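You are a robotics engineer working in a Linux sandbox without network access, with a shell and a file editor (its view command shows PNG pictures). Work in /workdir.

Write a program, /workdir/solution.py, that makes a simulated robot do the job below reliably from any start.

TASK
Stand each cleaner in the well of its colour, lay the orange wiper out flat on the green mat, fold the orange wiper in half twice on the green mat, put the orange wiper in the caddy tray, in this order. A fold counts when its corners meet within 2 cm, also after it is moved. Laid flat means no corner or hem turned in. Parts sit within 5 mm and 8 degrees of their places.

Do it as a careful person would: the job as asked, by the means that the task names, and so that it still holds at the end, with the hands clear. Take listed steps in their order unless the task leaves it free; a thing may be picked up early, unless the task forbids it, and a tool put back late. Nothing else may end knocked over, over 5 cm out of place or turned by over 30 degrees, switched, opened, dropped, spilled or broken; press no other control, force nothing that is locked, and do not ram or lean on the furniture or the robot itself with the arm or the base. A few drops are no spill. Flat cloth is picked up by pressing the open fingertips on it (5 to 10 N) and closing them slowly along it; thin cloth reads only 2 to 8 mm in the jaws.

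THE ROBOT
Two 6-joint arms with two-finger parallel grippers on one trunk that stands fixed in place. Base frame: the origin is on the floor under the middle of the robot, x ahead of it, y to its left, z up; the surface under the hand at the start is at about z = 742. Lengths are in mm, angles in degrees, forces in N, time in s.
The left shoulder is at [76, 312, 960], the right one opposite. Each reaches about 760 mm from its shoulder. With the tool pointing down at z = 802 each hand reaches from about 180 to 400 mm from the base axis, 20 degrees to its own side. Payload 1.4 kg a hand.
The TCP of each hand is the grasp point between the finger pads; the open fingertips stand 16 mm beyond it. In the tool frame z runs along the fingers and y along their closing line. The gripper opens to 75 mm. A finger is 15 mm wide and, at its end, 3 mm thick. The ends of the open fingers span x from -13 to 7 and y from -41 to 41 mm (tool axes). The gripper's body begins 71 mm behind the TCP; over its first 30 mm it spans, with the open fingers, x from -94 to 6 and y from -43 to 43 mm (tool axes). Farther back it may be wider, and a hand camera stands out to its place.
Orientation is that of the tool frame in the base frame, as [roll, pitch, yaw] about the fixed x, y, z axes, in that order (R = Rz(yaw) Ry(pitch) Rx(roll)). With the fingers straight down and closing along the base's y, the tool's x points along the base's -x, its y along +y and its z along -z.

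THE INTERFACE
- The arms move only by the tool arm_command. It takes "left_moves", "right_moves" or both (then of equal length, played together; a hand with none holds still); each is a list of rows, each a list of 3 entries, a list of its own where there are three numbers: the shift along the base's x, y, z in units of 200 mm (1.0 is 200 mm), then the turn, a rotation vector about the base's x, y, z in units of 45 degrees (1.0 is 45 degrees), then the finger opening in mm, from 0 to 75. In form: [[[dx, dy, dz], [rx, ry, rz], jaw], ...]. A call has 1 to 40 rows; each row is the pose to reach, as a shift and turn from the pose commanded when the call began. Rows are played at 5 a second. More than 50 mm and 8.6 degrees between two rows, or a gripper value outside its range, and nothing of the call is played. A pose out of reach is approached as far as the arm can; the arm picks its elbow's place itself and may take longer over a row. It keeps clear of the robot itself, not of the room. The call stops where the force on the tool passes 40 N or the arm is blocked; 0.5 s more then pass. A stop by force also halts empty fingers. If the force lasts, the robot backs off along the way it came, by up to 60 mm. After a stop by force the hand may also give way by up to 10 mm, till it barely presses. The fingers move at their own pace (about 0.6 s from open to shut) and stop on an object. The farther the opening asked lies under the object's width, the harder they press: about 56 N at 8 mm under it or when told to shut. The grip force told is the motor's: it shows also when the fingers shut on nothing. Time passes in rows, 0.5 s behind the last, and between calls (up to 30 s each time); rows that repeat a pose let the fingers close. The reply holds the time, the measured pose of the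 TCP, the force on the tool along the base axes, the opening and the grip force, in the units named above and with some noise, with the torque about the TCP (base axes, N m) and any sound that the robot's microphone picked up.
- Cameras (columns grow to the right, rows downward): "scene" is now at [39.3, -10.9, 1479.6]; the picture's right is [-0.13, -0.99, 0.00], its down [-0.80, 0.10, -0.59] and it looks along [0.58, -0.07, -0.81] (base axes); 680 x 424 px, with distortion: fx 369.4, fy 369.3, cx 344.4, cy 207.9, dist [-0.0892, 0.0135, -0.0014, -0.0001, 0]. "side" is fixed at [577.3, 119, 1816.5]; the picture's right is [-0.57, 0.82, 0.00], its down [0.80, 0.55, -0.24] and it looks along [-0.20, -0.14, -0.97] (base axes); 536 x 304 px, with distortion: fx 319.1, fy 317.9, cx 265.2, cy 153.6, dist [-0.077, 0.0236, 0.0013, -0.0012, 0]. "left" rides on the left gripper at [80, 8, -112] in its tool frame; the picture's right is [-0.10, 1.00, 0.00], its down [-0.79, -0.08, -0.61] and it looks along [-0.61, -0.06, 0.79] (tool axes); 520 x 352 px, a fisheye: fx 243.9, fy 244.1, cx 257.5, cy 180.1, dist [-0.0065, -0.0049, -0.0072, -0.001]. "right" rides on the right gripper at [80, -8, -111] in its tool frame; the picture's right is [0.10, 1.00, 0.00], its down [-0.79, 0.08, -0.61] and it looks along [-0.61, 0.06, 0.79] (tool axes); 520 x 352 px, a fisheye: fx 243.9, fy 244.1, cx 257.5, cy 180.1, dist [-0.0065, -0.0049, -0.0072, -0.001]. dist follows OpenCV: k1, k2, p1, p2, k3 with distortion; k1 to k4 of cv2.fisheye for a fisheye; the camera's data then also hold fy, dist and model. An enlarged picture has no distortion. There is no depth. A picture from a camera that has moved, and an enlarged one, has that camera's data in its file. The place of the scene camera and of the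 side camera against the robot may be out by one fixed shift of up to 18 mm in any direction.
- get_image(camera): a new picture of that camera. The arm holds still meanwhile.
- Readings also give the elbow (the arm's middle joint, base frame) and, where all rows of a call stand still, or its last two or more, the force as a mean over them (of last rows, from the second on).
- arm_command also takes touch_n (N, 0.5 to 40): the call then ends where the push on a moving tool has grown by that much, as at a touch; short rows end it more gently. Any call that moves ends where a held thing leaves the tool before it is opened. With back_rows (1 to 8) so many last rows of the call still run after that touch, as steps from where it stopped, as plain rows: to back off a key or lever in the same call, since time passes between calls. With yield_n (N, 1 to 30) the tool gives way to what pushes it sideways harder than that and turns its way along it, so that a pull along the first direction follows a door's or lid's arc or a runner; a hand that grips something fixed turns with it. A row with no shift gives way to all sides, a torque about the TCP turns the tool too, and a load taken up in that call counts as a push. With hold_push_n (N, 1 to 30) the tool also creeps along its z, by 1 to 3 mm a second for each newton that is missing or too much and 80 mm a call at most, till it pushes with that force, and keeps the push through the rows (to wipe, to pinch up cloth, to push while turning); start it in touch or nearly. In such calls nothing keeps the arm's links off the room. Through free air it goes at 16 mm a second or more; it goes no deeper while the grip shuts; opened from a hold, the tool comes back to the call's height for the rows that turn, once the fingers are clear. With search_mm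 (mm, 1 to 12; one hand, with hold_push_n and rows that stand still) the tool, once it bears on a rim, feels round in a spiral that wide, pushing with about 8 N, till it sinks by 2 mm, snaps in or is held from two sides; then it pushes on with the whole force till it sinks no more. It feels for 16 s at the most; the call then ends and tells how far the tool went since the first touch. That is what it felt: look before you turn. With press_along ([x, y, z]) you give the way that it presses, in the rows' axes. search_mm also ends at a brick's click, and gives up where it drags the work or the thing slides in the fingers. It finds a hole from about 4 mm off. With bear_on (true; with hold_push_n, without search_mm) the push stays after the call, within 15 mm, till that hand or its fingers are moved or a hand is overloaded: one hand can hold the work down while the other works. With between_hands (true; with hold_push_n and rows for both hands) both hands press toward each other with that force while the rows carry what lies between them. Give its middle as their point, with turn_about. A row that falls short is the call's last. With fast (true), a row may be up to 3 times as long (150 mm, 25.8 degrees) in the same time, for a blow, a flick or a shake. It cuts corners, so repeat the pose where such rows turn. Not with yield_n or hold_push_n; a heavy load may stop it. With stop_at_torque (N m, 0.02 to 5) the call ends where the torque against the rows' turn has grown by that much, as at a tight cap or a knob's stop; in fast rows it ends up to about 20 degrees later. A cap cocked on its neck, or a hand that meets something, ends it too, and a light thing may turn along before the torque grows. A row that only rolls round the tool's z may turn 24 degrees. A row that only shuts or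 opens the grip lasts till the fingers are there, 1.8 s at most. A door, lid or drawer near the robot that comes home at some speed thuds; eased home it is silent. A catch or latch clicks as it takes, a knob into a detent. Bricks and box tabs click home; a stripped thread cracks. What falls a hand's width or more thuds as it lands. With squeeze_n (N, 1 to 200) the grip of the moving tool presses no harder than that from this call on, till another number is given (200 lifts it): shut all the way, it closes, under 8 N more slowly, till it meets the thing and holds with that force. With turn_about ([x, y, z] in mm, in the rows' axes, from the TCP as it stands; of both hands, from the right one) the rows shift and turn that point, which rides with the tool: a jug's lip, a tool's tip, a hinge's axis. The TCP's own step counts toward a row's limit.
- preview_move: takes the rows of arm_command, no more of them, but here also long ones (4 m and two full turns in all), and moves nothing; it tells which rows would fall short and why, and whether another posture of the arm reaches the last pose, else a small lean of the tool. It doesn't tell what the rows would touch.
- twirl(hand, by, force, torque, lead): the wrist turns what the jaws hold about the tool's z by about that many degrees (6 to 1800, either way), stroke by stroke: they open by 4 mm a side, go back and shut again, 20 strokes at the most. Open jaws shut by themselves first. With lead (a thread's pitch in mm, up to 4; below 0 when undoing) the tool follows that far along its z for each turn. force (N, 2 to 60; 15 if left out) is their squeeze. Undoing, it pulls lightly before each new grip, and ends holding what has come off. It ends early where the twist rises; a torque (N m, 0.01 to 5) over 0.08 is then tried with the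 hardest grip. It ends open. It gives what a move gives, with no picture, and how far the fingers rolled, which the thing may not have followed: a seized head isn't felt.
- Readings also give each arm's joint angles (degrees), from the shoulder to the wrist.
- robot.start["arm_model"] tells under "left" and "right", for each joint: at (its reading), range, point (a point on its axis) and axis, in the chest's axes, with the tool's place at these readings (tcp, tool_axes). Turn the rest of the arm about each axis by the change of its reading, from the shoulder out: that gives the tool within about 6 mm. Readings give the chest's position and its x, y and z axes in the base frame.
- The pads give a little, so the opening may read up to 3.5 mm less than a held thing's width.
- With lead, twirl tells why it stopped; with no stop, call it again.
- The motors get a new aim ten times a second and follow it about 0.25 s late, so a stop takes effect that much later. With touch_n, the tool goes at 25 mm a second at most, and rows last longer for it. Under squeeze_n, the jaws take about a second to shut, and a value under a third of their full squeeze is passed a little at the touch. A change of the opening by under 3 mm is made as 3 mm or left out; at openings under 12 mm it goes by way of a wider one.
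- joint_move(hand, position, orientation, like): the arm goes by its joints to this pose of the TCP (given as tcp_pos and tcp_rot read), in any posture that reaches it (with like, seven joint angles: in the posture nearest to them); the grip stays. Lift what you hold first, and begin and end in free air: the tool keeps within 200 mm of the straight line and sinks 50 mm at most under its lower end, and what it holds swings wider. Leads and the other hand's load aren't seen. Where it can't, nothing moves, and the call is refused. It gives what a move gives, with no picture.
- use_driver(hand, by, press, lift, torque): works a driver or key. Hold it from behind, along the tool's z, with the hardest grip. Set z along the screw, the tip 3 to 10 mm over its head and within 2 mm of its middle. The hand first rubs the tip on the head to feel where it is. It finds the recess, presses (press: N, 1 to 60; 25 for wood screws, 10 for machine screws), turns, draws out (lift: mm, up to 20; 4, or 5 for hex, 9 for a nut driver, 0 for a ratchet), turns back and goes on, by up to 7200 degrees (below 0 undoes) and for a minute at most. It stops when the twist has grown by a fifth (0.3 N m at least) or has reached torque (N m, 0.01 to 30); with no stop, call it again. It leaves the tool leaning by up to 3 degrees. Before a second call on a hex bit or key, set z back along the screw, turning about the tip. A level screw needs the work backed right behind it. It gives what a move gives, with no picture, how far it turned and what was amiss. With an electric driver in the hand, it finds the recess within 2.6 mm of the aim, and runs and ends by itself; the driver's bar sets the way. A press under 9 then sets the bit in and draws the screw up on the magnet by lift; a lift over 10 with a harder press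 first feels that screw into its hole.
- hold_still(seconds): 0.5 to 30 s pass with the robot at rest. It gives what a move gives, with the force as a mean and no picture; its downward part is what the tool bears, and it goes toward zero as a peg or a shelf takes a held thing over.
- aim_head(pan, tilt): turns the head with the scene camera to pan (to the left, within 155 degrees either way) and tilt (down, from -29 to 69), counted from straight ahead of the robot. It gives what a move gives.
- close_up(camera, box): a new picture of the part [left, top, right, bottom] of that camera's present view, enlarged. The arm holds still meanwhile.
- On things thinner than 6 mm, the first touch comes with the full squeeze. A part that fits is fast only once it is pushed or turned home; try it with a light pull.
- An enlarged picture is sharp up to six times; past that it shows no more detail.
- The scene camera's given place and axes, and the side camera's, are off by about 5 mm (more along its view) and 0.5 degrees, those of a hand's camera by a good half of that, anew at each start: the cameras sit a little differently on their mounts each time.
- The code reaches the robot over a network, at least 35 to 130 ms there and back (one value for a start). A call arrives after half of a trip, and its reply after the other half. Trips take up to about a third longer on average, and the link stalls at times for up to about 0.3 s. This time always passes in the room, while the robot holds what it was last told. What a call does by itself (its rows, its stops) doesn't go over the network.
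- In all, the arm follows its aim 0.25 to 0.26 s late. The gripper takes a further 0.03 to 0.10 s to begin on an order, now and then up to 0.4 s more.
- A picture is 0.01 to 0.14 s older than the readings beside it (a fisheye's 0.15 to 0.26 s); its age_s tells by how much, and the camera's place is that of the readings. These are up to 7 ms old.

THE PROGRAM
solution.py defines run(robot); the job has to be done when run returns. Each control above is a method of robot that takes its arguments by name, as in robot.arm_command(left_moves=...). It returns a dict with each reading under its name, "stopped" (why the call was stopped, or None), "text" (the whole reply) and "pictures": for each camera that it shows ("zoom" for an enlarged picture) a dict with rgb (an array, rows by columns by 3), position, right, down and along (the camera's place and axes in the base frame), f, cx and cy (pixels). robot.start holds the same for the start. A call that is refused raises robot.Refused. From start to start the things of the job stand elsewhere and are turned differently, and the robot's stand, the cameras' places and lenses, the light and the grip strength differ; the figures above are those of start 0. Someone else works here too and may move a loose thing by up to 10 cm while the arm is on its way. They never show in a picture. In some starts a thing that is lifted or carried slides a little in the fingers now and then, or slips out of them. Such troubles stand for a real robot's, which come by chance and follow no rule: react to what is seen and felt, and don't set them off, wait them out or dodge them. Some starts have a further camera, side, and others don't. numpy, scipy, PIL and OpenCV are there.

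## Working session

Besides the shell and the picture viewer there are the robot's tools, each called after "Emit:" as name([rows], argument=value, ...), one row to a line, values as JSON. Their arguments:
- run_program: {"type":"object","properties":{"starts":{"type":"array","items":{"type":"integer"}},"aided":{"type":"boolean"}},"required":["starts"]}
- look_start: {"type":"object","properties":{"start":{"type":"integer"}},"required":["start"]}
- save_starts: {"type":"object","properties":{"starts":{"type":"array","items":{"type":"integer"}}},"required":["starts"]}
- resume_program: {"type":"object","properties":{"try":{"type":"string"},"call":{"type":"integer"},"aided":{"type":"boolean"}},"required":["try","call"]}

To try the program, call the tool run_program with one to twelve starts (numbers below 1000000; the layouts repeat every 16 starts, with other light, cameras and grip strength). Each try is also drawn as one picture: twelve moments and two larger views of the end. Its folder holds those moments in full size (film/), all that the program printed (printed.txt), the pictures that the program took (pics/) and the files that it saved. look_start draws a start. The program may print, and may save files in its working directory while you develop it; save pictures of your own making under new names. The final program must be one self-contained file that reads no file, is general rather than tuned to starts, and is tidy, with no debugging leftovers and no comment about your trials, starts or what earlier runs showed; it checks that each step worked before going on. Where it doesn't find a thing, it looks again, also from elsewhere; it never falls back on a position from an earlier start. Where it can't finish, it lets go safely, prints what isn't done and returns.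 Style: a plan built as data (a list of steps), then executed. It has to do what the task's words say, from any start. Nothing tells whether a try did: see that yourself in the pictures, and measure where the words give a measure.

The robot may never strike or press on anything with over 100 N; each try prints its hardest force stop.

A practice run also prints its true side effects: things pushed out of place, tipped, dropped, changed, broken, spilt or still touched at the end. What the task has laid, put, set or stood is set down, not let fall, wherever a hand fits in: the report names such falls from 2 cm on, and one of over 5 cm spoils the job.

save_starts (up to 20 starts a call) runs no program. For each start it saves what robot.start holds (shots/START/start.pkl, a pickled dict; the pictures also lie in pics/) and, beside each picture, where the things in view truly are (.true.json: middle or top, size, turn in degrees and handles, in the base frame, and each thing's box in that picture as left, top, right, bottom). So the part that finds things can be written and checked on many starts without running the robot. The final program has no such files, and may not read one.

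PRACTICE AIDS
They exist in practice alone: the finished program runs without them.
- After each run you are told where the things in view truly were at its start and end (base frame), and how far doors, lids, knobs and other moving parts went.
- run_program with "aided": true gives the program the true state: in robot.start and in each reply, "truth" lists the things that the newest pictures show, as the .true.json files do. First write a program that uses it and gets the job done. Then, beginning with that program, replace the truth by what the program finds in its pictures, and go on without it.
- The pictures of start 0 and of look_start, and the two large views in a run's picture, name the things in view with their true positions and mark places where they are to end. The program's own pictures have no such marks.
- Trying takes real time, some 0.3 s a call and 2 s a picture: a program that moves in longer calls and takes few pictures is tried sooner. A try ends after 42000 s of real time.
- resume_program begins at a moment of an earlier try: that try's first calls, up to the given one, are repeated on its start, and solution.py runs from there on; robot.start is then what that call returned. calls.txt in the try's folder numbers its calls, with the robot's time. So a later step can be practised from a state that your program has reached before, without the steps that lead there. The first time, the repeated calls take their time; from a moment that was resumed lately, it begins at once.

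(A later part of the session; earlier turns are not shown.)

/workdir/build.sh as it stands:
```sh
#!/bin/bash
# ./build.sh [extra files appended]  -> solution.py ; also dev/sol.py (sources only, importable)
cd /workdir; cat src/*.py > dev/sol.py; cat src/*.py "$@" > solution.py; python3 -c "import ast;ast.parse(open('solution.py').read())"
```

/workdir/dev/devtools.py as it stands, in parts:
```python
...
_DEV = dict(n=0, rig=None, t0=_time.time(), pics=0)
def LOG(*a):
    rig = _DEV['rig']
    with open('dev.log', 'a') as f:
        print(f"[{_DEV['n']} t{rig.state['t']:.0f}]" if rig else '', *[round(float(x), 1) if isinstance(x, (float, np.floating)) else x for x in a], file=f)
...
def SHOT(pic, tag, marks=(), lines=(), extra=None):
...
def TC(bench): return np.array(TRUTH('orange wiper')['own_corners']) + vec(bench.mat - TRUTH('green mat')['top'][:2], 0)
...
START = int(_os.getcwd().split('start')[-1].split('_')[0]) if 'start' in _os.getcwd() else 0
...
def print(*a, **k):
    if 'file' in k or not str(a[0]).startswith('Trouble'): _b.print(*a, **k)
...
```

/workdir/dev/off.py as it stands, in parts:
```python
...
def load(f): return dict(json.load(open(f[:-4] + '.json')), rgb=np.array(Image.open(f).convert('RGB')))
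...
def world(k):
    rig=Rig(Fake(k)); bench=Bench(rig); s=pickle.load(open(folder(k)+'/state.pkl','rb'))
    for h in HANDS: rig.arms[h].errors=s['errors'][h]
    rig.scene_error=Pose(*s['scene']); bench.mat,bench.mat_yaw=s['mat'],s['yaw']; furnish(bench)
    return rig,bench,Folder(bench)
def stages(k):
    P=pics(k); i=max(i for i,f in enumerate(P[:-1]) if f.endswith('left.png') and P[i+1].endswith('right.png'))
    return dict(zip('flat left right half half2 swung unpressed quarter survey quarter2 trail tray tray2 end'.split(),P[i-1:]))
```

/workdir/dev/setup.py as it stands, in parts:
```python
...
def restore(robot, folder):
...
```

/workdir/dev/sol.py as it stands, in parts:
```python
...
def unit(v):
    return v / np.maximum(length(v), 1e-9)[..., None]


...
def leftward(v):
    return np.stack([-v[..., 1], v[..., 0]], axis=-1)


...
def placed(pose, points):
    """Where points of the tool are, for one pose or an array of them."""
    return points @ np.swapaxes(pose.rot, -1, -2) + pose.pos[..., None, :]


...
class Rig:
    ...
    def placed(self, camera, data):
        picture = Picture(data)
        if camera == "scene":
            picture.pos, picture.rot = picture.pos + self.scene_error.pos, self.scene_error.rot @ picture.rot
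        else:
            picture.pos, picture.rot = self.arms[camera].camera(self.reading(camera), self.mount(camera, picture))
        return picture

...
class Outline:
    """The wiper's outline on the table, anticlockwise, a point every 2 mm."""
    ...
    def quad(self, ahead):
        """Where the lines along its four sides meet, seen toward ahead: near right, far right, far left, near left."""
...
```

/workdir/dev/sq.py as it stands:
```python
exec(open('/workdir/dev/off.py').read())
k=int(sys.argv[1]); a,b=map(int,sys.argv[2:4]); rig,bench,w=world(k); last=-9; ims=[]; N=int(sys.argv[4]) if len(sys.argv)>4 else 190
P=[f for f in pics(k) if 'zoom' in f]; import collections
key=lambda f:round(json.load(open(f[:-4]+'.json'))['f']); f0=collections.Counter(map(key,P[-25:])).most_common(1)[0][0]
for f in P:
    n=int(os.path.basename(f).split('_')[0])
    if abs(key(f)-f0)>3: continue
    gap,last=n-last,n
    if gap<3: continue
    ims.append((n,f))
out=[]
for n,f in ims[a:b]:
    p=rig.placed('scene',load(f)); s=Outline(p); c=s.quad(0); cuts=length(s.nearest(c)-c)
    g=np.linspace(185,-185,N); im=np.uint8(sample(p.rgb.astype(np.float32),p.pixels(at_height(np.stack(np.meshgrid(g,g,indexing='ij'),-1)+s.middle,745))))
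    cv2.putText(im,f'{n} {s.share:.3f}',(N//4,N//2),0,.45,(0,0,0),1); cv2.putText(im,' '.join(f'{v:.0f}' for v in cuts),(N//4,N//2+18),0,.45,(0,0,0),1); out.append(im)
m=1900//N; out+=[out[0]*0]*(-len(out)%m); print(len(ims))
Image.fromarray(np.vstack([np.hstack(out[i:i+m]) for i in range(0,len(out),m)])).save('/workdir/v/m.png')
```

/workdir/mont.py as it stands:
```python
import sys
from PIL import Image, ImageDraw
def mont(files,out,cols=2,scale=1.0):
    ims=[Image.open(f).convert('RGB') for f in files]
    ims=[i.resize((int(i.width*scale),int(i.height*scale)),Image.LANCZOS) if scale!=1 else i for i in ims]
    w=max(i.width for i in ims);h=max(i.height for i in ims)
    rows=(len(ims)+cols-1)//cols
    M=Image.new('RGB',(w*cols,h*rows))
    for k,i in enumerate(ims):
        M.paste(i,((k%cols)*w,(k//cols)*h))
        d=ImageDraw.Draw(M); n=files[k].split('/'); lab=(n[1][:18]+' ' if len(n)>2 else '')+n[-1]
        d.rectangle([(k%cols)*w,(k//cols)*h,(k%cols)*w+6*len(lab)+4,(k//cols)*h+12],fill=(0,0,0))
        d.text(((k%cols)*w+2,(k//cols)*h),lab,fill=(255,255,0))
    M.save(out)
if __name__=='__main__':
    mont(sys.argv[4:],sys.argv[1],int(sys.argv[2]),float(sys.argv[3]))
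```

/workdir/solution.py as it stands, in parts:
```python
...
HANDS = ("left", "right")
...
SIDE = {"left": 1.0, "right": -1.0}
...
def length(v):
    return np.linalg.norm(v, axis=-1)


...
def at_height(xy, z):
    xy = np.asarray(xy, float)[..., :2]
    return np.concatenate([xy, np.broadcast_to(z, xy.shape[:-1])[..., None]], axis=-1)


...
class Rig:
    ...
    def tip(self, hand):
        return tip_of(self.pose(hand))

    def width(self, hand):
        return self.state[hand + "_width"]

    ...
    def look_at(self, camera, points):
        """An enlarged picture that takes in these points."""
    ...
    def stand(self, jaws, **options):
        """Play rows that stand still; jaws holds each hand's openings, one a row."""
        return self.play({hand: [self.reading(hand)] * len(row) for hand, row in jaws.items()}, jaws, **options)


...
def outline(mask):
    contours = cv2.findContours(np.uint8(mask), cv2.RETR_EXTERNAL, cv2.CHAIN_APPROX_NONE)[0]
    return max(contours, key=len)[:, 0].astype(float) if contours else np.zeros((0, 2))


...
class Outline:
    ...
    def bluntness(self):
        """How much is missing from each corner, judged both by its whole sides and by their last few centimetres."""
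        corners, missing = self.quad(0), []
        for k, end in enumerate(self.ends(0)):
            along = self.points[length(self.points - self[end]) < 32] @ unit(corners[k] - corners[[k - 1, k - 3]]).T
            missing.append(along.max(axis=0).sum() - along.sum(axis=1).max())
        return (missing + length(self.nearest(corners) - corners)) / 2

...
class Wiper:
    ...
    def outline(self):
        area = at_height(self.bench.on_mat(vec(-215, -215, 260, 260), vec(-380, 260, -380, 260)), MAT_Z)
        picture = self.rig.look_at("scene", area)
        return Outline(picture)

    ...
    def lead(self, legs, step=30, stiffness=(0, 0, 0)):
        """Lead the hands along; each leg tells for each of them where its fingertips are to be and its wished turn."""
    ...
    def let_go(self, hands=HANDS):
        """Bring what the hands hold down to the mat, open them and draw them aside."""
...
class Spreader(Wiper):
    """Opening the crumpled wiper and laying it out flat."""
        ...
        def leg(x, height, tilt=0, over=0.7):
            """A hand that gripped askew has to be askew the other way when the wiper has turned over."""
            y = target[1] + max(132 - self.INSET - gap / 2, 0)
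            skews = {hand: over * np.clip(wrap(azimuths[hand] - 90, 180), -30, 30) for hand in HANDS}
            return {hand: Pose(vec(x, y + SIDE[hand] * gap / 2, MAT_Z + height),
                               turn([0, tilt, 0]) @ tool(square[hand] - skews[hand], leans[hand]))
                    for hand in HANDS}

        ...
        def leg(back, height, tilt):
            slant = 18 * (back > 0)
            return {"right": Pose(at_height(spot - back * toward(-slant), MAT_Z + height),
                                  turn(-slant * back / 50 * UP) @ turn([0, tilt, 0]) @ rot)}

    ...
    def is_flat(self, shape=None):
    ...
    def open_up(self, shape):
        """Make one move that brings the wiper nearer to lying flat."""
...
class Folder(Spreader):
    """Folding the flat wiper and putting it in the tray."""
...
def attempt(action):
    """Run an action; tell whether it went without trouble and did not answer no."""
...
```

View /workdir/v/m.png

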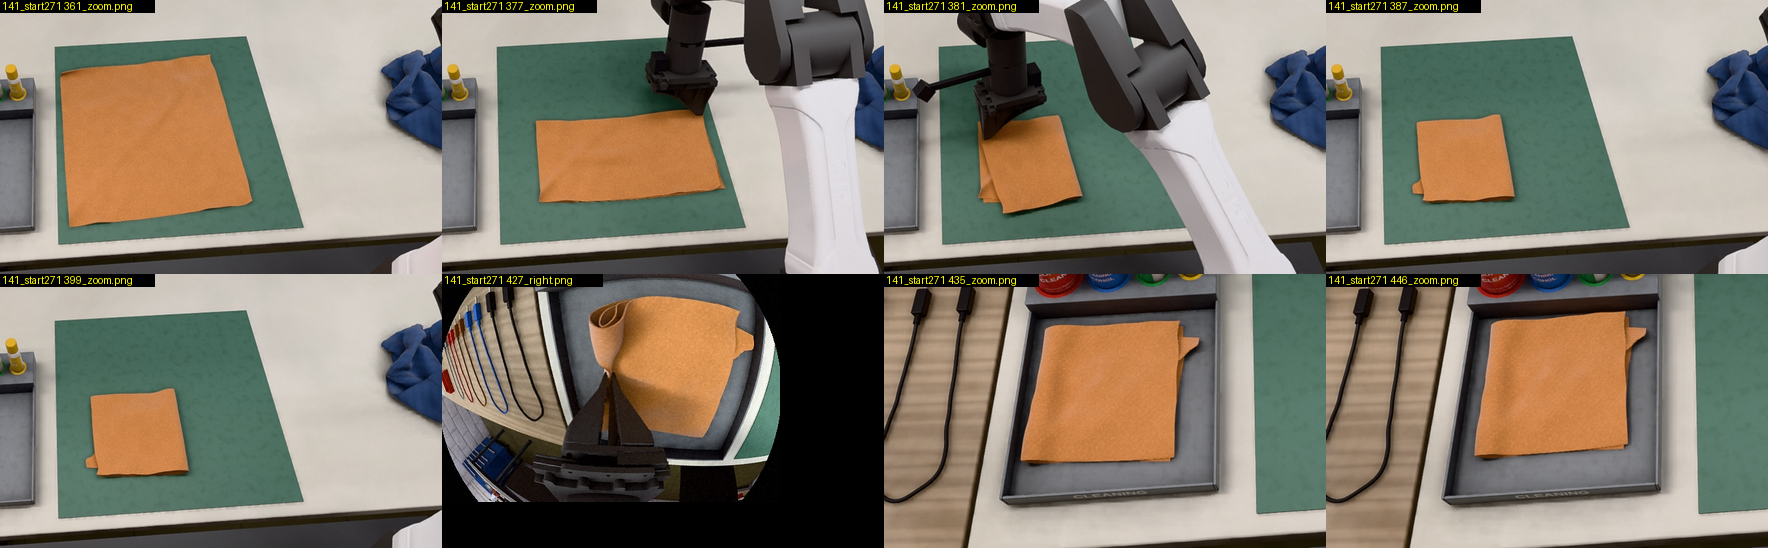

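```bash
cd /workdir; sleep 20; ls runs/141_*/state.pkl | wc -l; cat > dev/t10.py <<'P'
exec(open('/workdir/dev/off.py').read())
for k in range(244,279):
    try:
        rig,bench,w=world(k); S=stages(k); row=[]
        for n in ('half','unpressed','quarter'):
            s=Outline(rig.placed('scene',load(S[n]))); c=s.quad(0)
            out=((s.points[:,None]-c)*-leftward(unit(np.roll(c,-1,axis=0)-c))).sum(-1).max(0)
            row.append(out)
        print(k,*row)
    except Exception as e: print(k,'-',repr(e)[:60])
P
python dev/t10.py; python dev/sq.py 279 0 70 190
```

```text
12
244 [3.2 4.4 0.7 1. ] [0.9 1.7 1.1 1.7] [0.9 1.8 1.1 1.1]
245 [3.3 5.4 0.8 1.8] [0.7 5.8 1.  2.1] [0.8 5.7 1.  2.8]
246 [1.2 4.6 1.2 1.6] [0.9 8.6 2.  1. ] [0.8 8.6 1.7 0.9]
247 [3.5 4.6 0.8 1.6] [0.7 5.5 0.7 1. ] [0.7 5.6 0.7 0.9]
248 [2.1 4.4 2.8 1. ] [0.7 2.7 3.6 1.2] [0.5 2.9 4.2 1.8]
249 [1.8 2.9 0.8 0. ] [0.8 1.8 1.9 1.4] [0.6 4.2 3.1 1.1]
250 [2.3 7.4 0.5 1.2] [0.9 1.8 0.8 0.9] [1.  1.9 0.8 0.9]
251 [2.6 4.4 0.6 0.9] [0.8 5.8 0.7 0.7] [0.7 6.3 0.5 0.7]
252 [1.7 7.3 1.6 1.8] [0.8 2.4 0.6 0.7] [0.8 3.6 0.9 1.4]
253 [4.  5.3 0.8 1.2] [0.6 4.5 0.8 1.5] [0.6 4.5 0.7 2. ]
254 [3.6 4.5 0.9 1.6] [0.7 6.6 0.5 0.4] [0.7 6.4 0.5 0.6]
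255 [2.7 8.1 1.3 2.4] [0.6 0.6 0.6 1.7] [0.6 0.7 0.7 2.4]
256 [1.1 7.8 0.4 2. ] [1.1 4.7 0.9 1.5] [0.9 4.2 0.8 1.7]
257 [2.  6.7 1.1 1.5] [1.1 5.9 1.1 0.6] [1.4 6.3 1.  0.5]
258 [4.9 4.3 0.6 0.9] [0.5 5.7 0.5 0.6] [0.5 5.4 0.5 0.7]
259 [2.7 1.6 0.7 2. ] [0.7 2.5 0.6 0.9] [0.6 2.3 0.6 0.7]
260 [4.4 4.3 1.2 1.3] [0.8 6.5 0.8 0.8] [0.7 6.6 0.9 0.7]
261 [2.6 5.3 1.6 1.1] [0.8 6.4 0.7 0.9] [0.8 6.8 1.3 1.1]
262 [4.1 3.  1.2 2.4] [1.  7.1 2.1 0.9] [0.9 6.8 2.2 1.5]
263 [ 2.4 16.9 29.9  5.8] [18.4  7.3 30.8  6.9] [ 6.   8.4 27.6  6.1]
264 [1.4 3.3 1.1 0.7] [0.4 3.3 0.7 0.8] [0.5 3.5 0.7 0.6]
265 [7.1 5.3 0.9 1.3] [0.8 3.8 1.7 0.6] [0.9 3.6 2.1 0.6]
266 [3.1 2.1 0.7 1.1] [0.8 4.3 0.7 1.1] [0.7 4.2 0.8 1.1]
267 [1.7 4.5 1.1 1.4] [0.4 2.9 0.2 0.9] [0.6 3.1 0.5 0.9]
268 [1.4 5.4 0.4 1.1] [1.3 2.8 2.1 1.3] [1.1 2.7 2.  0.9]
269 [2.9 5.5 1.8 1.1] [0.8 1.  1.1 0.7] [0.8 1.1 0.8 0.8]
270 [0.7 5.1 0.9 1.7] [0.6 5.2 0.6 0.4] [0.6 5.2 0.6 0.4]
271 [3.1 7.7 3.  1.6] [ 0.6  6.7 12.8  0.9] [ 0.7  6.7 13.8  1.1]
272 [1.7 4.8 1.1 1.2] [0.7 8.9 0.8 0.7] [0.7 8.6 2.3 0.9]
273 [2.8 2.7 0.  1. ] [0.5 7.1 0.6 1. ] [0.5 7.1 1.1 0.6]
274 [2.2 2.9 1.4 1.5] [0.2 5.4 0.4 0.9] [0.4 5.7 0.8 0.7]
275 [1.6 5.5 2.1 1.4] [0.6 5.5 0.3 2.1] [ 0.6  5.6 -0.   2.1]
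276 [2.9 5.8 0.7 1. ] [0.8 5.7 1.1 1.6] [0.8 6.1 0.7 1.3]
277 [5.9 9.4 0.8 1.6] [0.8 5.5 1.  1.4] [0.7 6.  0.3 2.1]
278 [3.5 4.4 2.3 0.9] [0.9 6.  1.  0.7] [0.9 5.8 1.  0.7]
66
```

View /workdir/v/m.png

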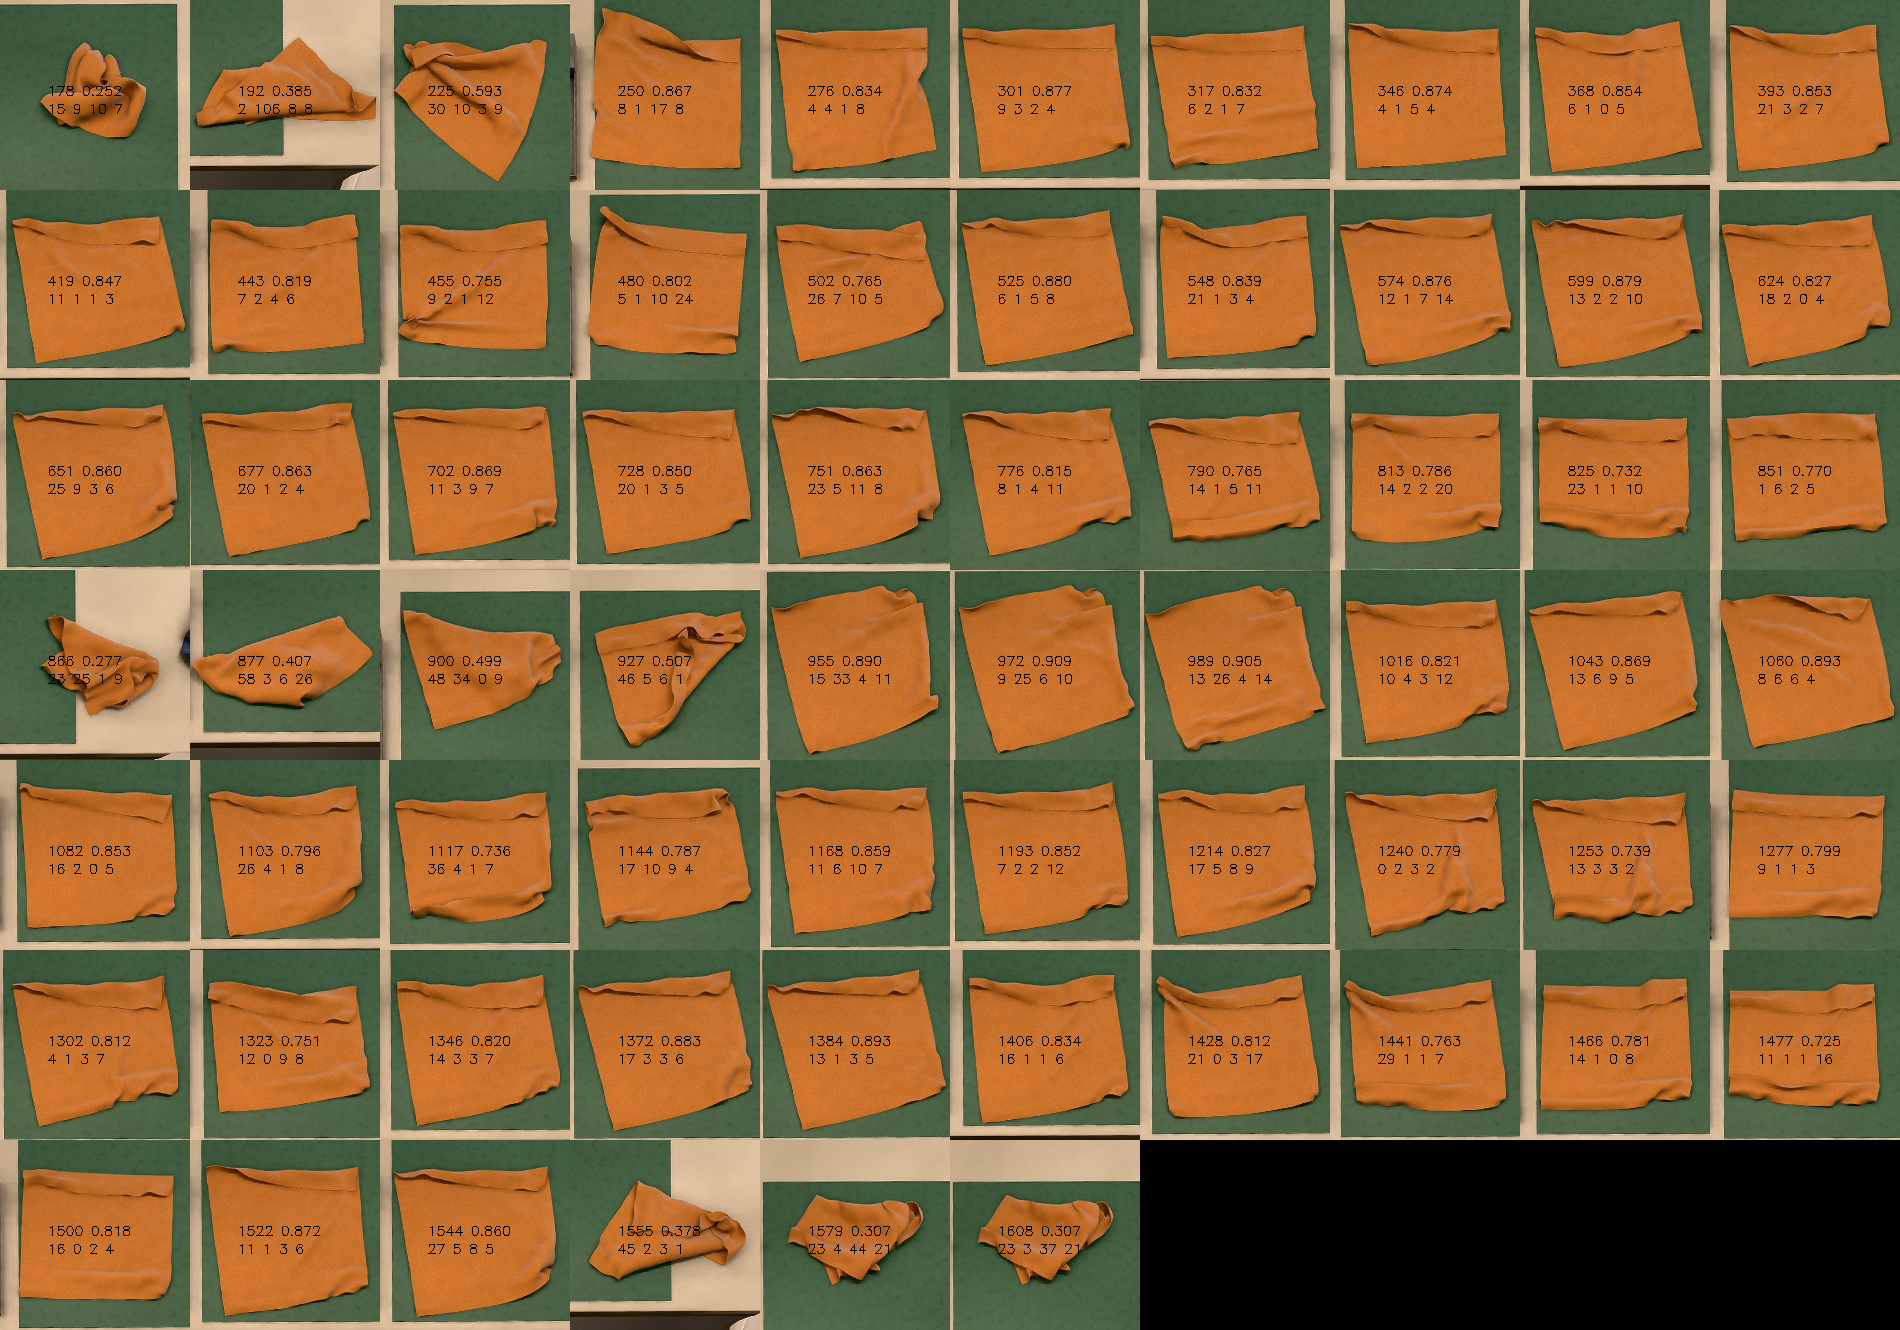

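```bash
cd /workdir; cat dev/expG4.py; cat dev/lg.sh; cat dev/setup.py; grep -n "^def \|^_DEV" dev/devtools.py; sed -n '/^def PEEK/,/^def /p;/^def JAWS/,/^def /p;/^def CURTAIN/,/^def /p;/^def VIEW/,/^def /p;/^def SHOT/,/^def /p' dev/devtools.py; grep -n close_up runs/141_start279/calls.txt | awk -F: '$1>130 && $1<300' | cut -c1-100
```

```text
def POP():
    lines = open('/workdir/dev/queue.txt').read().strip().split('\n')
    open('/workdir/dev/queue.txt', 'w').write('\n'.join(lines[1:]))
    return eval(f'dict({lines[0]})')

def REL(w, tag):
    c = TC(w.bench); SHOT(w.rig.look_at('scene', at_height(c.mean(0)[:2] + 50 * toward(np.arange(4) * 90), 745)), tag)
    c = TC(w.bench); o = _DEV.setdefault('ord', np.argsort(c[:, 2], kind='stable'))
    LOG('>', tag, round(max(length(a - b) for a in c for b in c)), (c[o] - c[o[0]])[1:].round().astype(int).tolist(), c[o[0]].round(), TRUTH('orange wiper')['top_z'])

def run2(robot):
    P = POP(); rig, bench, _ = restore(robot, f'/workdir/runs/137_start{START}'); w = Folder(bench); LOG('>', P); REL(w, 'begin')
    for what, *a in P['do']:
        if what == 'stroke':
            mid, opening, roll = a; shape = w.outline(); corner = shape[shape.ends(0)[3]]; inward = unit(shape.middle - corner)
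            stance = w.stances({"left": Hold(corner + mid * inward, heading(inward) - 90, 12, opening, sweep=1, roll=roll)})["left"]
            w.stroke("left", stance, vec(0, 0, 0))
        else:
            getattr(w, what)()
            if what == 'stow': w.is_stowed()
        REL(w, what)
cd /workdir; date; for d in $(ls -dt runs/*_start* | head -${1:-1} | tac); do echo $d; grep -E "\] >|TROUBLE|CRASH|Error|stop:" $d/dev.log; done

def furnish(bench):
    for name, (ahead, left, half, top) in bench.NEIGHBOURS.items(): bench.things[name] = Block(bench.on_mat(ahead, left), 0, half, TABLE_Z, top)
    for c in CLEANERS: bench.things['seat ' + c.name] = Post(bench.on_mat(64, 327 + c.seat), c.radius, 744 + c.height)
    bench.things.pop('caddy', None); bench.tray = bench.on_mat(-66, 325), 0
    for name, (ahead, left, half, top) in Caddy.PARTS.items(): bench.things[name] = Block(bench.on_mat(64 + ahead, 327 + left), 0, half, TABLE_Z, top)

def setup(robot):
    rig = Rig(robot); bench = Bench(rig); w = Wiper(bench)
    if 'green mat' not in _DEV.get('truth', {}):
        for t in robot.start.get('truth', []): _DEV.setdefault('truth', {})[t['name']] = t
    bench.park(*HANDS); bench.find_mat(); LOG('mat', bench.mat, bench.mat_yaw, rig.scene_error.pos, TRUTH('green mat')['top'])
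    d = bench.mat - TRUTH('green mat')['top'][:2]
    furnish(bench)
    for n in ('contact cleaner can', 'alcohol bottle', 'swab tube', 'grease pen'):
        t = TRUTH(n)
        if t: bench.things[n] = Post(vec(t['centre'][:2]) + d, t['size'][0] / 2, t['foot_top_z'][1])
    for h in HANDS: bench.true_arm(h)
    save(rig, bench)
    return rig, bench, w

def save(rig, bench):
    _pickle.dump(dict(errors={h: rig.arms[h].errors for h in HANDS}, scene=tuple(rig.scene_error), mat=bench.mat, yaw=bench.mat_yaw, things={k: (type(v).__name__, tuple(v)) for k, v in bench.things.items()}, truth=_DEV['truth']), open('state.pkl', 'wb'))

def restore(robot, folder):
    for cam in ('scene', 'left', 'right'):
        r = robot.get_image(camera=cam); robot.start.setdefault('pictures', {})[cam] = r['pictures'][cam]
        robot.start.update({k: v for k, v in r.items() if k != 'pictures'})
    rig = Rig(robot); bench = Bench(rig); w = Wiper(bench); s = _pickle.load(open(folder + '/state.pkl', 'rb'))
    for h in HANDS: rig.arms[h].errors = s['errors'][h]
    rig.scene_error = Pose(*s['scene']); bench.mat, bench.mat_yaw = s['mat'], s['yaw']; _DEV['truth'] = s['truth']; _DEV['rig'] = rig
    bench.things = {k: globals()[n](*v) for k, (n, v) in s['things'].items()}; furnish(bench)
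    return rig, bench, w

def run(robot):
    try: run2(robot)
    except Trouble as e:
        LOG('TROUBLE', e)
        for h in HANDS: HAND(h, 'end')
    except Exception:
        import traceback; LOG('CRASH', traceback.format_exc()); print('CRASH')
7:_DEV = dict(n=0, rig=None, t0=_time.time(), pics=0)
8:def LOG(*a):
12:def TRUTH(name):
14:def CLOTH(tag=''):
18:def HAND(h, tag=''):
21:def SHOT(pic, tag, marks=(), lines=(), extra=None):
33:def TAG(t): _DEV['tag'] = t
34:def TC(bench): return np.array(TRUTH('orange wiper')['own_corners']) + vec(bench.mat - TRUTH('green mat')['top'][:2], 0)
35:def DIST(tag, bench):
39:def SEEN(w, picture, shape):
43:def PEEK(w, tag, hand): SHOT(w.rig.look(hand), tag); DIST(tag, w.bench); HAND(hand)
44:def ARCH(w, tag, a, u):
47:def FLAPS(w, a, u):
49:def EDGE(): return 3 + 3 * (START % 2)
50:def LIMIT(w):
52:def _plain(x):
57:def KEEP(name, data): _pickle.dump(_plain(data), open(name + '.pkl', 'wb'))
60:def _devcall(self, control, **k):
71:def MARK(spots):
74:def ERR(bench, cleaner, rod):
78:def DEPTH(): return 44
79:def JAWS(w, tag):
82:def ALONG(shape=None):
86:def _devplay(self, tracks, jaws=None, **options):
94:def CORNERS(w, place, u):
96:def JAWS(w, tag):
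98:def SPLAY(): return 8 * (START % 2)
99:def CURTAIN(w, tag):
104:def BEGIN(step):
109:def SEEN(w, picture, shape):
118:def VIEW(w, tag, place=None): SHOT(w.rig.look_at('scene', at_height((vec(350, w.bench.mat[1]) if place is None else place + [-20, -50]) + (200 if place is None else 150) * toward(np.arange(4) * 90), 760)), tag, marks=TC(w.bench)); DIST(tag, w.bench)
120:def ZOOM(w, tag, hand, place): SHOT(w.rig.look_at(hand, [at_height(place + 55 * toward(a), z) for a in range(0, 360, 90) for z in (742, 765)]), tag, extra=dict(place=place, mat=w.bench.mat)); DIST(tag, w.bench)
139:def SIDEON(w, tag):
144:def SIDEON(w, tag):
154:def print(*a, **k):
def SHOT(pic, tag, marks=(), lines=(), extra=None):
    _os.makedirs('my', exist_ok=True); _DEV['pics'] += 1
    name = f"my/{_DEV['pics']:03d}_{tag}"
    im = np.ascontiguousarray(pic.rgb.copy())
    for l in lines:
        cv2.polylines(im, [np.int32(pic.pixels(l).round())], False, (0, 255, 255), 1)
    for m in marks:
        cv2.drawMarker(im, tuple(int(v) for v in pic.pixels(np.asarray(m, float)).round()), (0, 0, 255), cv2.MARKER_CROSS, 9, 1)
    _Image.fromarray(im).save(name + '.jpg', quality=88)
    rig = _DEV['rig']
    _pickle.dump(dict(pic={k: v for k, v in pic.__dict__.items() if k != 'rgb'}, png=cv2.imencode('.png', pic.rgb)[1], truth=dict(_DEV.get('truth', {})), n=_DEV['n'],
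                      poses={h: tuple(rig.pose(h)) for h in HANDS}, widths={h: rig.width(h) for h in HANDS}, extra=_plain(extra)), open(name + '.pkl', 'wb'))
def TAG(t): _DEV['tag'] = t
def PEEK(w, tag, hand): SHOT(w.rig.look(hand), tag); DIST(tag, w.bench); HAND(hand)
def ARCH(w, tag, a, u):
def JAWS(w, tag):
    DIST(tag, w.bench); LOG('   tips', [w.rig.tip(h) for h in HANDS], [w.rig.width(h) for h in HANDS])
    if _DEV.get('jaws'): SHOT(w.rig.look_at('right', w.rig.tip('right') + 80 * np.vstack([np.eye(3), -np.eye(3)])), 'j' + tag)
def ALONG(shape=None):
def JAWS(w, tag):
    if _DEV.get('jaws'): SHOT(w.rig.look('right'), 'j' + tag); DIST(tag, w.bench); LOG('   tips', [w.rig.tip(h) for h in HANDS], [w.rig.width(h) for h in HANDS])
def SPLAY(): return 8 * (START % 2)
def CURTAIN(w, tag):
    if w.shares[-1] < 5: return
    t = np.array([w.rig.tip(h) for h in HANDS]); m = t.mean(0)
    SHOT(w.rig.look_at('scene', [m + [dx, dy, 0] for dx in (-60, 60) for dy in (-170, 170)] + [at_height(m + [-90 if tag == 'near' else -300, 0, 0], 742)]), 'c' + tag); DIST(tag, w.bench)
    LOG('   dirs', [np.degrees(np.arcsin(w.rig.pose(h).rot[:2, 2])).round() for h in HANDS], [round(azimuth_of(w.rig.pose(h))) for h in HANDS], t.round().tolist())
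def BEGIN(step):
def VIEW(w, tag, place=None): SHOT(w.rig.look_at('scene', at_height((vec(350, w.bench.mat[1]) if place is None else place + [-20, -50]) + (200 if place is None else 150) * toward(np.arange(4) * 90), 760)), tag, marks=TC(w.bench)); DIST(tag, w.bench)
CFG = dict(depth=68, roll=5, last=46, mouth=45, off=62, opening=36)
def ZOOM(w, tag, hand, place): SHOT(w.rig.look_at(hand, [at_height(place + 55 * toward(a), z) for a in range(0, 360, 90) for z in (742, 765)]), tag, extra=dict(place=place, mat=w.bench.mat)); DIST(tag, w.bench)
133:133 191.4 s close_up
135:135 192.9 s close_up
137:137 194.3 s close_up
139:139 196.0 s close_up
148:148 213.7 s close_up
149:149 214.0 s close_up
150:150 214.4 s close_up
162:162 244.2 s close_up
191:191 311.0 s close_up
213:213 377.5 s close_up
236:236 429.5 s close_up
259:259 481.8 s close_up
274:274 510.4 s close_up
275:275 510.6 s close_up
276:276 511.1 s close_up
```

```bash
cd /workdir; sed -n '186,237p' runs/141_start279/calls.txt | cut -c1-120; sed -n '35,38p;50,51p;60,70p;104,118p;139,153p' dev/devtools.py; ls runs/141_start279/pics | grep -c side; ls shots/279/pics; grep -n "def look" -A14 src/20_rig.py
```

```text
186 301.4 s arm_command
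187 305.3 s arm_command
188 306.3 s arm_command
189 310.0 s arm_command
190 310.9 s arm_command
191 311.0 s close_up
192 314.8 s arm_command
193 317.5 s arm_command
194 320.8 s arm_command
195 321.8 s arm_command
196 322.6 s arm_command
197 324.7 s arm_command
198 327.8 s arm_command
199 329.3 s arm_command
200 332.5 s arm_command
201 334.7 s arm_command
202 337.0 s arm_command
203 338.5 s hold_still
204 344.2 s arm_command
205 350.2 s arm_command
206 352.0 s arm_command
207 363.2 s arm_command
208 366.2 s arm_command
209 367.5 s arm_command
210 369.7 s arm_command
211 374.1 s arm_command
212 377.4 s arm_command
213 377.5 s close_up
214 381.5 s arm_command
215 385.4 s arm_command
216 386.4 s arm_command
217 387.3 s arm_command
218 388.1 s arm_command
219 390.2 s arm_command
220 392.8 s arm_command
221 394.2 s arm_command
222 396.8 s arm_command
223 399.0 s arm_command
224 403.7 s arm_command
225 405.8 s arm_command
226 407.2 s hold_still
227 411.4 s arm_command
228 412.5 s arm_command
229 414.0 s arm_command
230 415.6 s arm_command
231 418.2 s arm_command
232 419.5 s arm_command
233 421.8 s arm_command
234 425.8 s arm_command
235 429.3 s arm_command
236 429.5 s close_up
237 433.1 s arm_command
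def DIST(tag, bench):
    t = TRUTH('orange wiper')
    if not t: return
    c = TC(bench); LOG(tag, 'C', c.round().astype(int).tolist(), 'd', [int(length(c[i] - c[j])) for i, j in ((0, 1), (1, 2), (2, 3), (3, 0), (0, 2), (1, 3))], 'top', t['top_z'], 'open', str(t['lies_open']))
def LIMIT(w):
    if w.rig.state['t'] > _DEV.get('limit', 1e9): raise RuntimeError('time limit')
def _devcall(self, control, **k):
    _DEV['rig'] = self
    for t in self.state.get('truth', []): _DEV.setdefault('truth', {})[t['name']] = t
    r = _call(self, control, **k); _DEV['n'] += 1
    for t in r.get('truth', []): _DEV.setdefault('truth', {})[t['name']] = t
    if r.get('stopped'): LOG('  stop:', r['stopped'][:150])
    known = ('t:', 'left_', 'right_', 'left joints allow', 'right joints allow', 'chest', 'head pan', 'taken', 'stopped', 'stops so far')
    odd = [l for l in r['text'].split('\n') if l and not l.startswith(known) and 'it has an f' not in l]
    if odd: LOG('  text:', ' | '.join(odd)[:300])
    return r
Rig.call = _devcall
def BEGIN(step):
    n = step.actions[-1].__name__
    if _DEV['rig'] and _DEV['rig'].state['t'] > _DEV.get('limit', 1e9) and n == 'spread': raise Trouble('time limit')
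    if n == 'fold_once': LOG('FLAT')
    _DEV['after'] = dict(fold_once='half', press_corners='quarter').get(n)
def SEEN(w, picture, shape):
    tag = _DEV.pop('tag', 'look')
    if _DEV.get('after') and (tag == 'unpressed' or _DEV['after'] == 'half'): TAG(_DEV.pop('after'))
    SHOT(picture, tag, marks=TC(w.bench) if TRUTH('orange wiper') else [], extra=dict(border=shape.points, mat=w.bench.mat, yaw=w.bench.mat_yaw, held=list(w.last_held)))
    DIST(f'== {tag} {shape.share:.3f}', w.bench)
    if tag in ('half', 'quarter'):
        q = shape.quad(0)
        for k in ((0, 3) if tag == 'half' else (3,)): SHOT(w.rig.look_at('scene', at_height(q[k] + 45 * toward(np.arange(4) * 90), 745)), tag + f'_zoom{k}', extra=dict(q=q, mat=w.bench.mat))
CFG = dict(depth=22, opening=36, roll=6)
def VIEW(w, tag, place=None): SHOT(w.rig.look_at('scene', at_height((vec(350, w.bench.mat[1]) if place is None else place + [-20, -50]) + (200 if place is None else 150) * toward(np.arange(4) * 90), 760)), tag, marks=TC(w.bench)); DIST(tag, w.bench)
def SIDEON(w, tag):
    if not _DEV.get('sideon'): return
    for h in HANDS:
        t = w.rig.tip(h); SHOT(w.rig.look_at(OTHER[h], [[t[0] + dx, t[1], z] for dx in (-60, 60) for z in (735, 790)]), h[0] + tag)
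    LOG(tag, [(w.rig.tip(h).round().tolist(), w.rig.width(h), (min(TC(w.bench), key=lambda c: length(c - w.rig.tip(h))) - at_height(w.rig.tip(h), 743)).round().tolist()) for h in HANDS])
def SIDEON(w, tag):
    if not _DEV.get('sideon'): return
    for h in HANDS[1:]:
        t = w.rig.tip(h); SHOT(w.rig.look_at(h, [[t[0] + dx - 25 * (tag == 'gone') + 20 * (tag == 'back'), t[1] + 12 * SIDE[h], z] for dx in (-48, 48) for z in (742, 765)]), h[0] + tag)
    LOG(tag, [(w.rig.tip(h).round().tolist(), w.rig.width(h), (min(TC(w.bench), key=lambda c: length(c - w.rig.tip(h))) - at_height(w.rig.tip(h), 743)).round().tolist()) for h in HANDS])
CFG.update(slant=18, back=[(16, 28), (46, 48, 10), (76, 42, 22), (100, 8, 32)], forth=[(84, 32, 20), (60, 44, 10), (30, 38, 8), (6, 18, 8)])

CFG.update(low=11, forth=[(84, 32, 20), (60, 44, 10), (30, 38, 8), (-4, 16, 8)], wide=49, limit=700)
CFG.update(long=6, limit=800)
import builtins as _b
2
000_left.json
000_left.png
000_left.true.json
000_right.json
000_right.png
000_right.true.json
000_scene.json
000_scene.png
000_scene.true.json
000_side.json
000_side.png
000_side.true.json
109:    def look(self, camera):
110-        self.lenses[camera] = self.call("get_image", camera=camera)["pictures"][camera]
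111-        return self.placed(camera, self.lenses[camera])
112-
113-    def view(self, camera):
114-        """The geometry of a camera's whole view as it is now, without a new picture."""
115-        picture = self.placed(camera, self.lenses[camera])
116-        if camera != "scene":
117-            picture.pos, picture.rot = self.arms[camera].camera(self.reading(camera), self.mounts[camera])
118-        return picture
119-
120:    def look_at(self, camera, points):
121-        """An enlarged picture that takes in these points."""
122-        view = self.view(camera)
123-        pixels = np.clip(view.pixels(points).reshape(-1, 2), 0, view.size)
124-        middle = (pixels.min(axis=0) + pixels.max(axis=0)) / 2
125-        half = np.minimum(np.maximum(np.ptp(pixels, axis=0) / 2 + 2, view.size / 12), view.size / 2)
126-        middle = np.clip(middle, half, view.size - half)
127-        box = [int(edge) for edge in vec(middle - half, middle + half)]
128-        return self.placed(camera, self.call("close_up", camera=camera, box=box)["pictures"]["zoom"])
129-
130-    def wait(self, seconds):
131-        self.call("hold_still", seconds=seconds)
132-
133-    def play(self, tracks, jaws=None, **options):
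134-        """Play one reading a row for each hand in tracks; tell why the motion stopped, if it did."""
```

```bash
cd /workdir; cat > dev/expH.py <<'P'
def POP():
    lines = open('/workdir/dev/queue.txt').read().strip().split('\n')
    open('/workdir/dev/queue.txt', 'w').write('\n'.join(lines[1:]))
    return eval(f'dict({lines[0]})')

def SEE(w, tag):
    if not _DEV.get('see'): return
    for h in _DEV['see']:
        if h == 'scene':
            m = (w.rig.tip('left') + w.rig.tip('right')) / 2
            SHOT(w.rig.look_at('scene', [m + [dx, dy, 0] for dx in (-60, 60) for dy in (-170, 170)]), 's' + tag); continue
        t = w.rig.tip(h); SHOT(w.rig.look_at(h, [[t[0] + dx - 15, t[1] + 12 * SIDE[h], z] for dx in (-75, 75) for z in (742, 765)]), h[0] + tag)
    LOG('>', tag, [(w.rig.tip(h).round().tolist(), w.rig.width(h), (min(TC(w.bench), key=lambda c: length(c - w.rig.tip(h))) - at_height(w.rig.tip(h), 743)).round().tolist()) for h in HANDS])

def leave_hem(self, leg):
    SEE(self, 'low')
    self.rig.stand(dict.fromkeys(HANDS, [12, 24])); SEE(self, 'open')
    self.lead([leg(18, 11)], 10); SEE(self, 'ahead')
    self.rig.stand({"right": [16, 8, 0, 0]})
    self.lead([{**leg(46, height, -8), "right": leg(18, 11)["right"]} for height in (6, 50)], 10); SEE(self, 'pushed')
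Spreader.leave_hem = leave_hem

def run2(robot):
    P = POP(); rig, bench, _ = restore(robot, f'/workdir/runs/141_start{START}'); w = Folder(bench); LOG('>', P); _DEV.update(P)
    shape = w.outline(); w.last_held = list(shape.quad(0)[[2, 1]]); w.shares = [0.0, 0.5]
    for k in range(P['n']):
        w.top_only = False; w.shares = [0.0, 0.5]
        attempt(lambda: w.open_up(shape)) or w.let_go(); shape = w.outline(); LOG('> share', shape.share, w.laid, w.is_flat(shape), shape.bluntness())
P
echo "n=1, see=('right','left','scene')" > dev/queue.txt; ./build.sh dev/devtools.py dev/setup.py dev/expH.py; python -c "import ast;ast.parse(open('solution.py').read())"
```

```text
(no output)
```

Emit:
resume_program(try="141_start279", call=213, aided=true)

```text
start 279: the program ran to its end; ended at 444 s after 42 calls; force stops 0; side effects: none; picture: runs/143_start279/film.png
truly, at the start (base frame, mm): contact cleaner can middle [645.0, 67.0, 802.0], turned -102.0 degrees; alcohol bottle middle [666.0, 193.0, 790.0], turned 33.0 degrees; swab tube middle [633.0, 260.0, 785.0], turned -95.0 degrees; grease pen middle [547.0, 226.0, 795.0], turned -104.0 degrees; orange wiper middle [417.0, -176.0, 760.0], its own corners [[520.0, -158.0, 743.0], [464.0, -223.0, 743.0], [378.0, -210.0, 743.0], [403.0, -65.0, 752.0]], 25% lying open; green mat top [410.0, -145.0, 742.0], turned 90.0 degrees; caddy tray top [344.0, 180.0, 744.0], turned 90.0 degrees; blue lead middle [344.0, 483.0, 743.0]; black lead middle [344.0, 381.0, 743.0]; brown lead middle [344.0, 585.0, 743.0]; blue plug middle [472.0, 459.0, 746.0], turned -90.0 degrees; blue plug middle [472.0, 507.0, 746.0], turned -90.0 degrees; black plug middle [472.0, 405.0, 746.0], turned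 -90.0 degrees; brown plug middle [472.0, 561.0, 746.0], turned -90.0 degrees; black plug middle [472.0, 357.0, 746.0], turned -90.0 degrees; brown plug middle [472.0, 609.0, 746.0], turned -90.0 degrees
truly, at the end (base frame, mm): contact cleaner can middle [474.0, 248.0, 807.0], turned -141.0 degrees; alcohol bottle middle [474.0, 193.0, 795.0], turned -36.0 degrees; swab tube middle [474.0, 146.0, 790.0], turned -165.0 degrees; grease pen middle [474.0, 107.0, 800.0], turned -114.0 degrees; orange wiper middle [403.0, -132.0, 745.0], its own corners [[494.0, -263.0, 748.0], [519.0, 29.0, 757.0], [240.0, -11.0, 750.0], [294.0, -296.0, 743.0]], 86% lying open; green mat top [410.0, -145.0, 742.0], turned 90.0 degrees; caddy tray top [344.0, 180.0, 744.0], turned 90.0 degrees; blue lead middle [344.0, 483.0, 743.0]; brown lead middle [344.0, 585.0, 743.0]; black lead middle [344.0, 381.0, 743.0]; blue work t-shirt middle [424.0, -666.0, 786.0], its own corners (two of the hem, then the upper outer ends) [[522.0, -709.0, 742.0], [490.0, -690.0, 741.0], [520.0, -626.0, 770.0], [520.0, -641.0, 744.0]], the middle of its top edge [365.0, -645.0, 819.0], 12% lying open; blue plug middle [472.0, 507.0, 746.0], turned -90.0 degrees; blue plug middle [472.0, 459.0, 746.0], turned -90.0 degrees; brown plug middle [472.0, 561.0, 746.0], turned -90.0 degrees; black plug middle [472.0, 405.0, 746.0], turned -90.0 degrees; brown plug middle [472.0, 609.0, 746.0], turned -90.0 degrees
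```

```bash
cd /workdir; dev/lg.sh; d=$(ls -dt runs/*_start* | head -1); python mont.py v/m.png 4 0.75 $d/my/*_rlow.jpg $d/my/*_ropen.jpg $d/my/*_rahead.jpg $d/my/*_rpushed.jpg $d/my/*_llow.jpg $d/my/*_lopen.jpg $d/my/*_lahead.jpg $d/my/*_lpushed.jpg $d/my/*_slow.jpg $d/my/*_sopen.jpg $d/my/*_sahead.jpg $d/my/*_lay.jpg
```

```text
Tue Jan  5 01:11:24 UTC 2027
runs/143_start279
[0 t378] > {'n': 1, 'see': ('right', 'left', 'scene')}
[20 t414] > low [([497.0, 16.0, 758.0], 2.3, [-7.0, 18.0, 13.0]), ([502.0, -235.0, 760.0], 2.1, [-23.0, -17.0, 7.0])]
[24 t420] > open [([498.0, 17.0, 759.0], 24.1, [-3.0, 21.0, 14.0]), ([500.0, -237.0, 758.0], 24.1, [-26.0, -16.0, 5.0])]
[28 t422] > ahead [([515.0, 17.0, 752.0], 24.1, [-9.0, 18.0, 13.0]), ([508.0, -236.0, 755.0], 24.3, [-26.0, -15.0, 8.0])]
[33 t427] > pushed [([548.0, 16.0, 796.0], 24.1, [-18.0, 18.0, 13.0]), ([507.0, -236.0, 754.0], 2.3, [-19.0, -17.0, 7.0])]
[40 t443] > share 0.9 True False [4.2 4.8 2.1 5.5]
```

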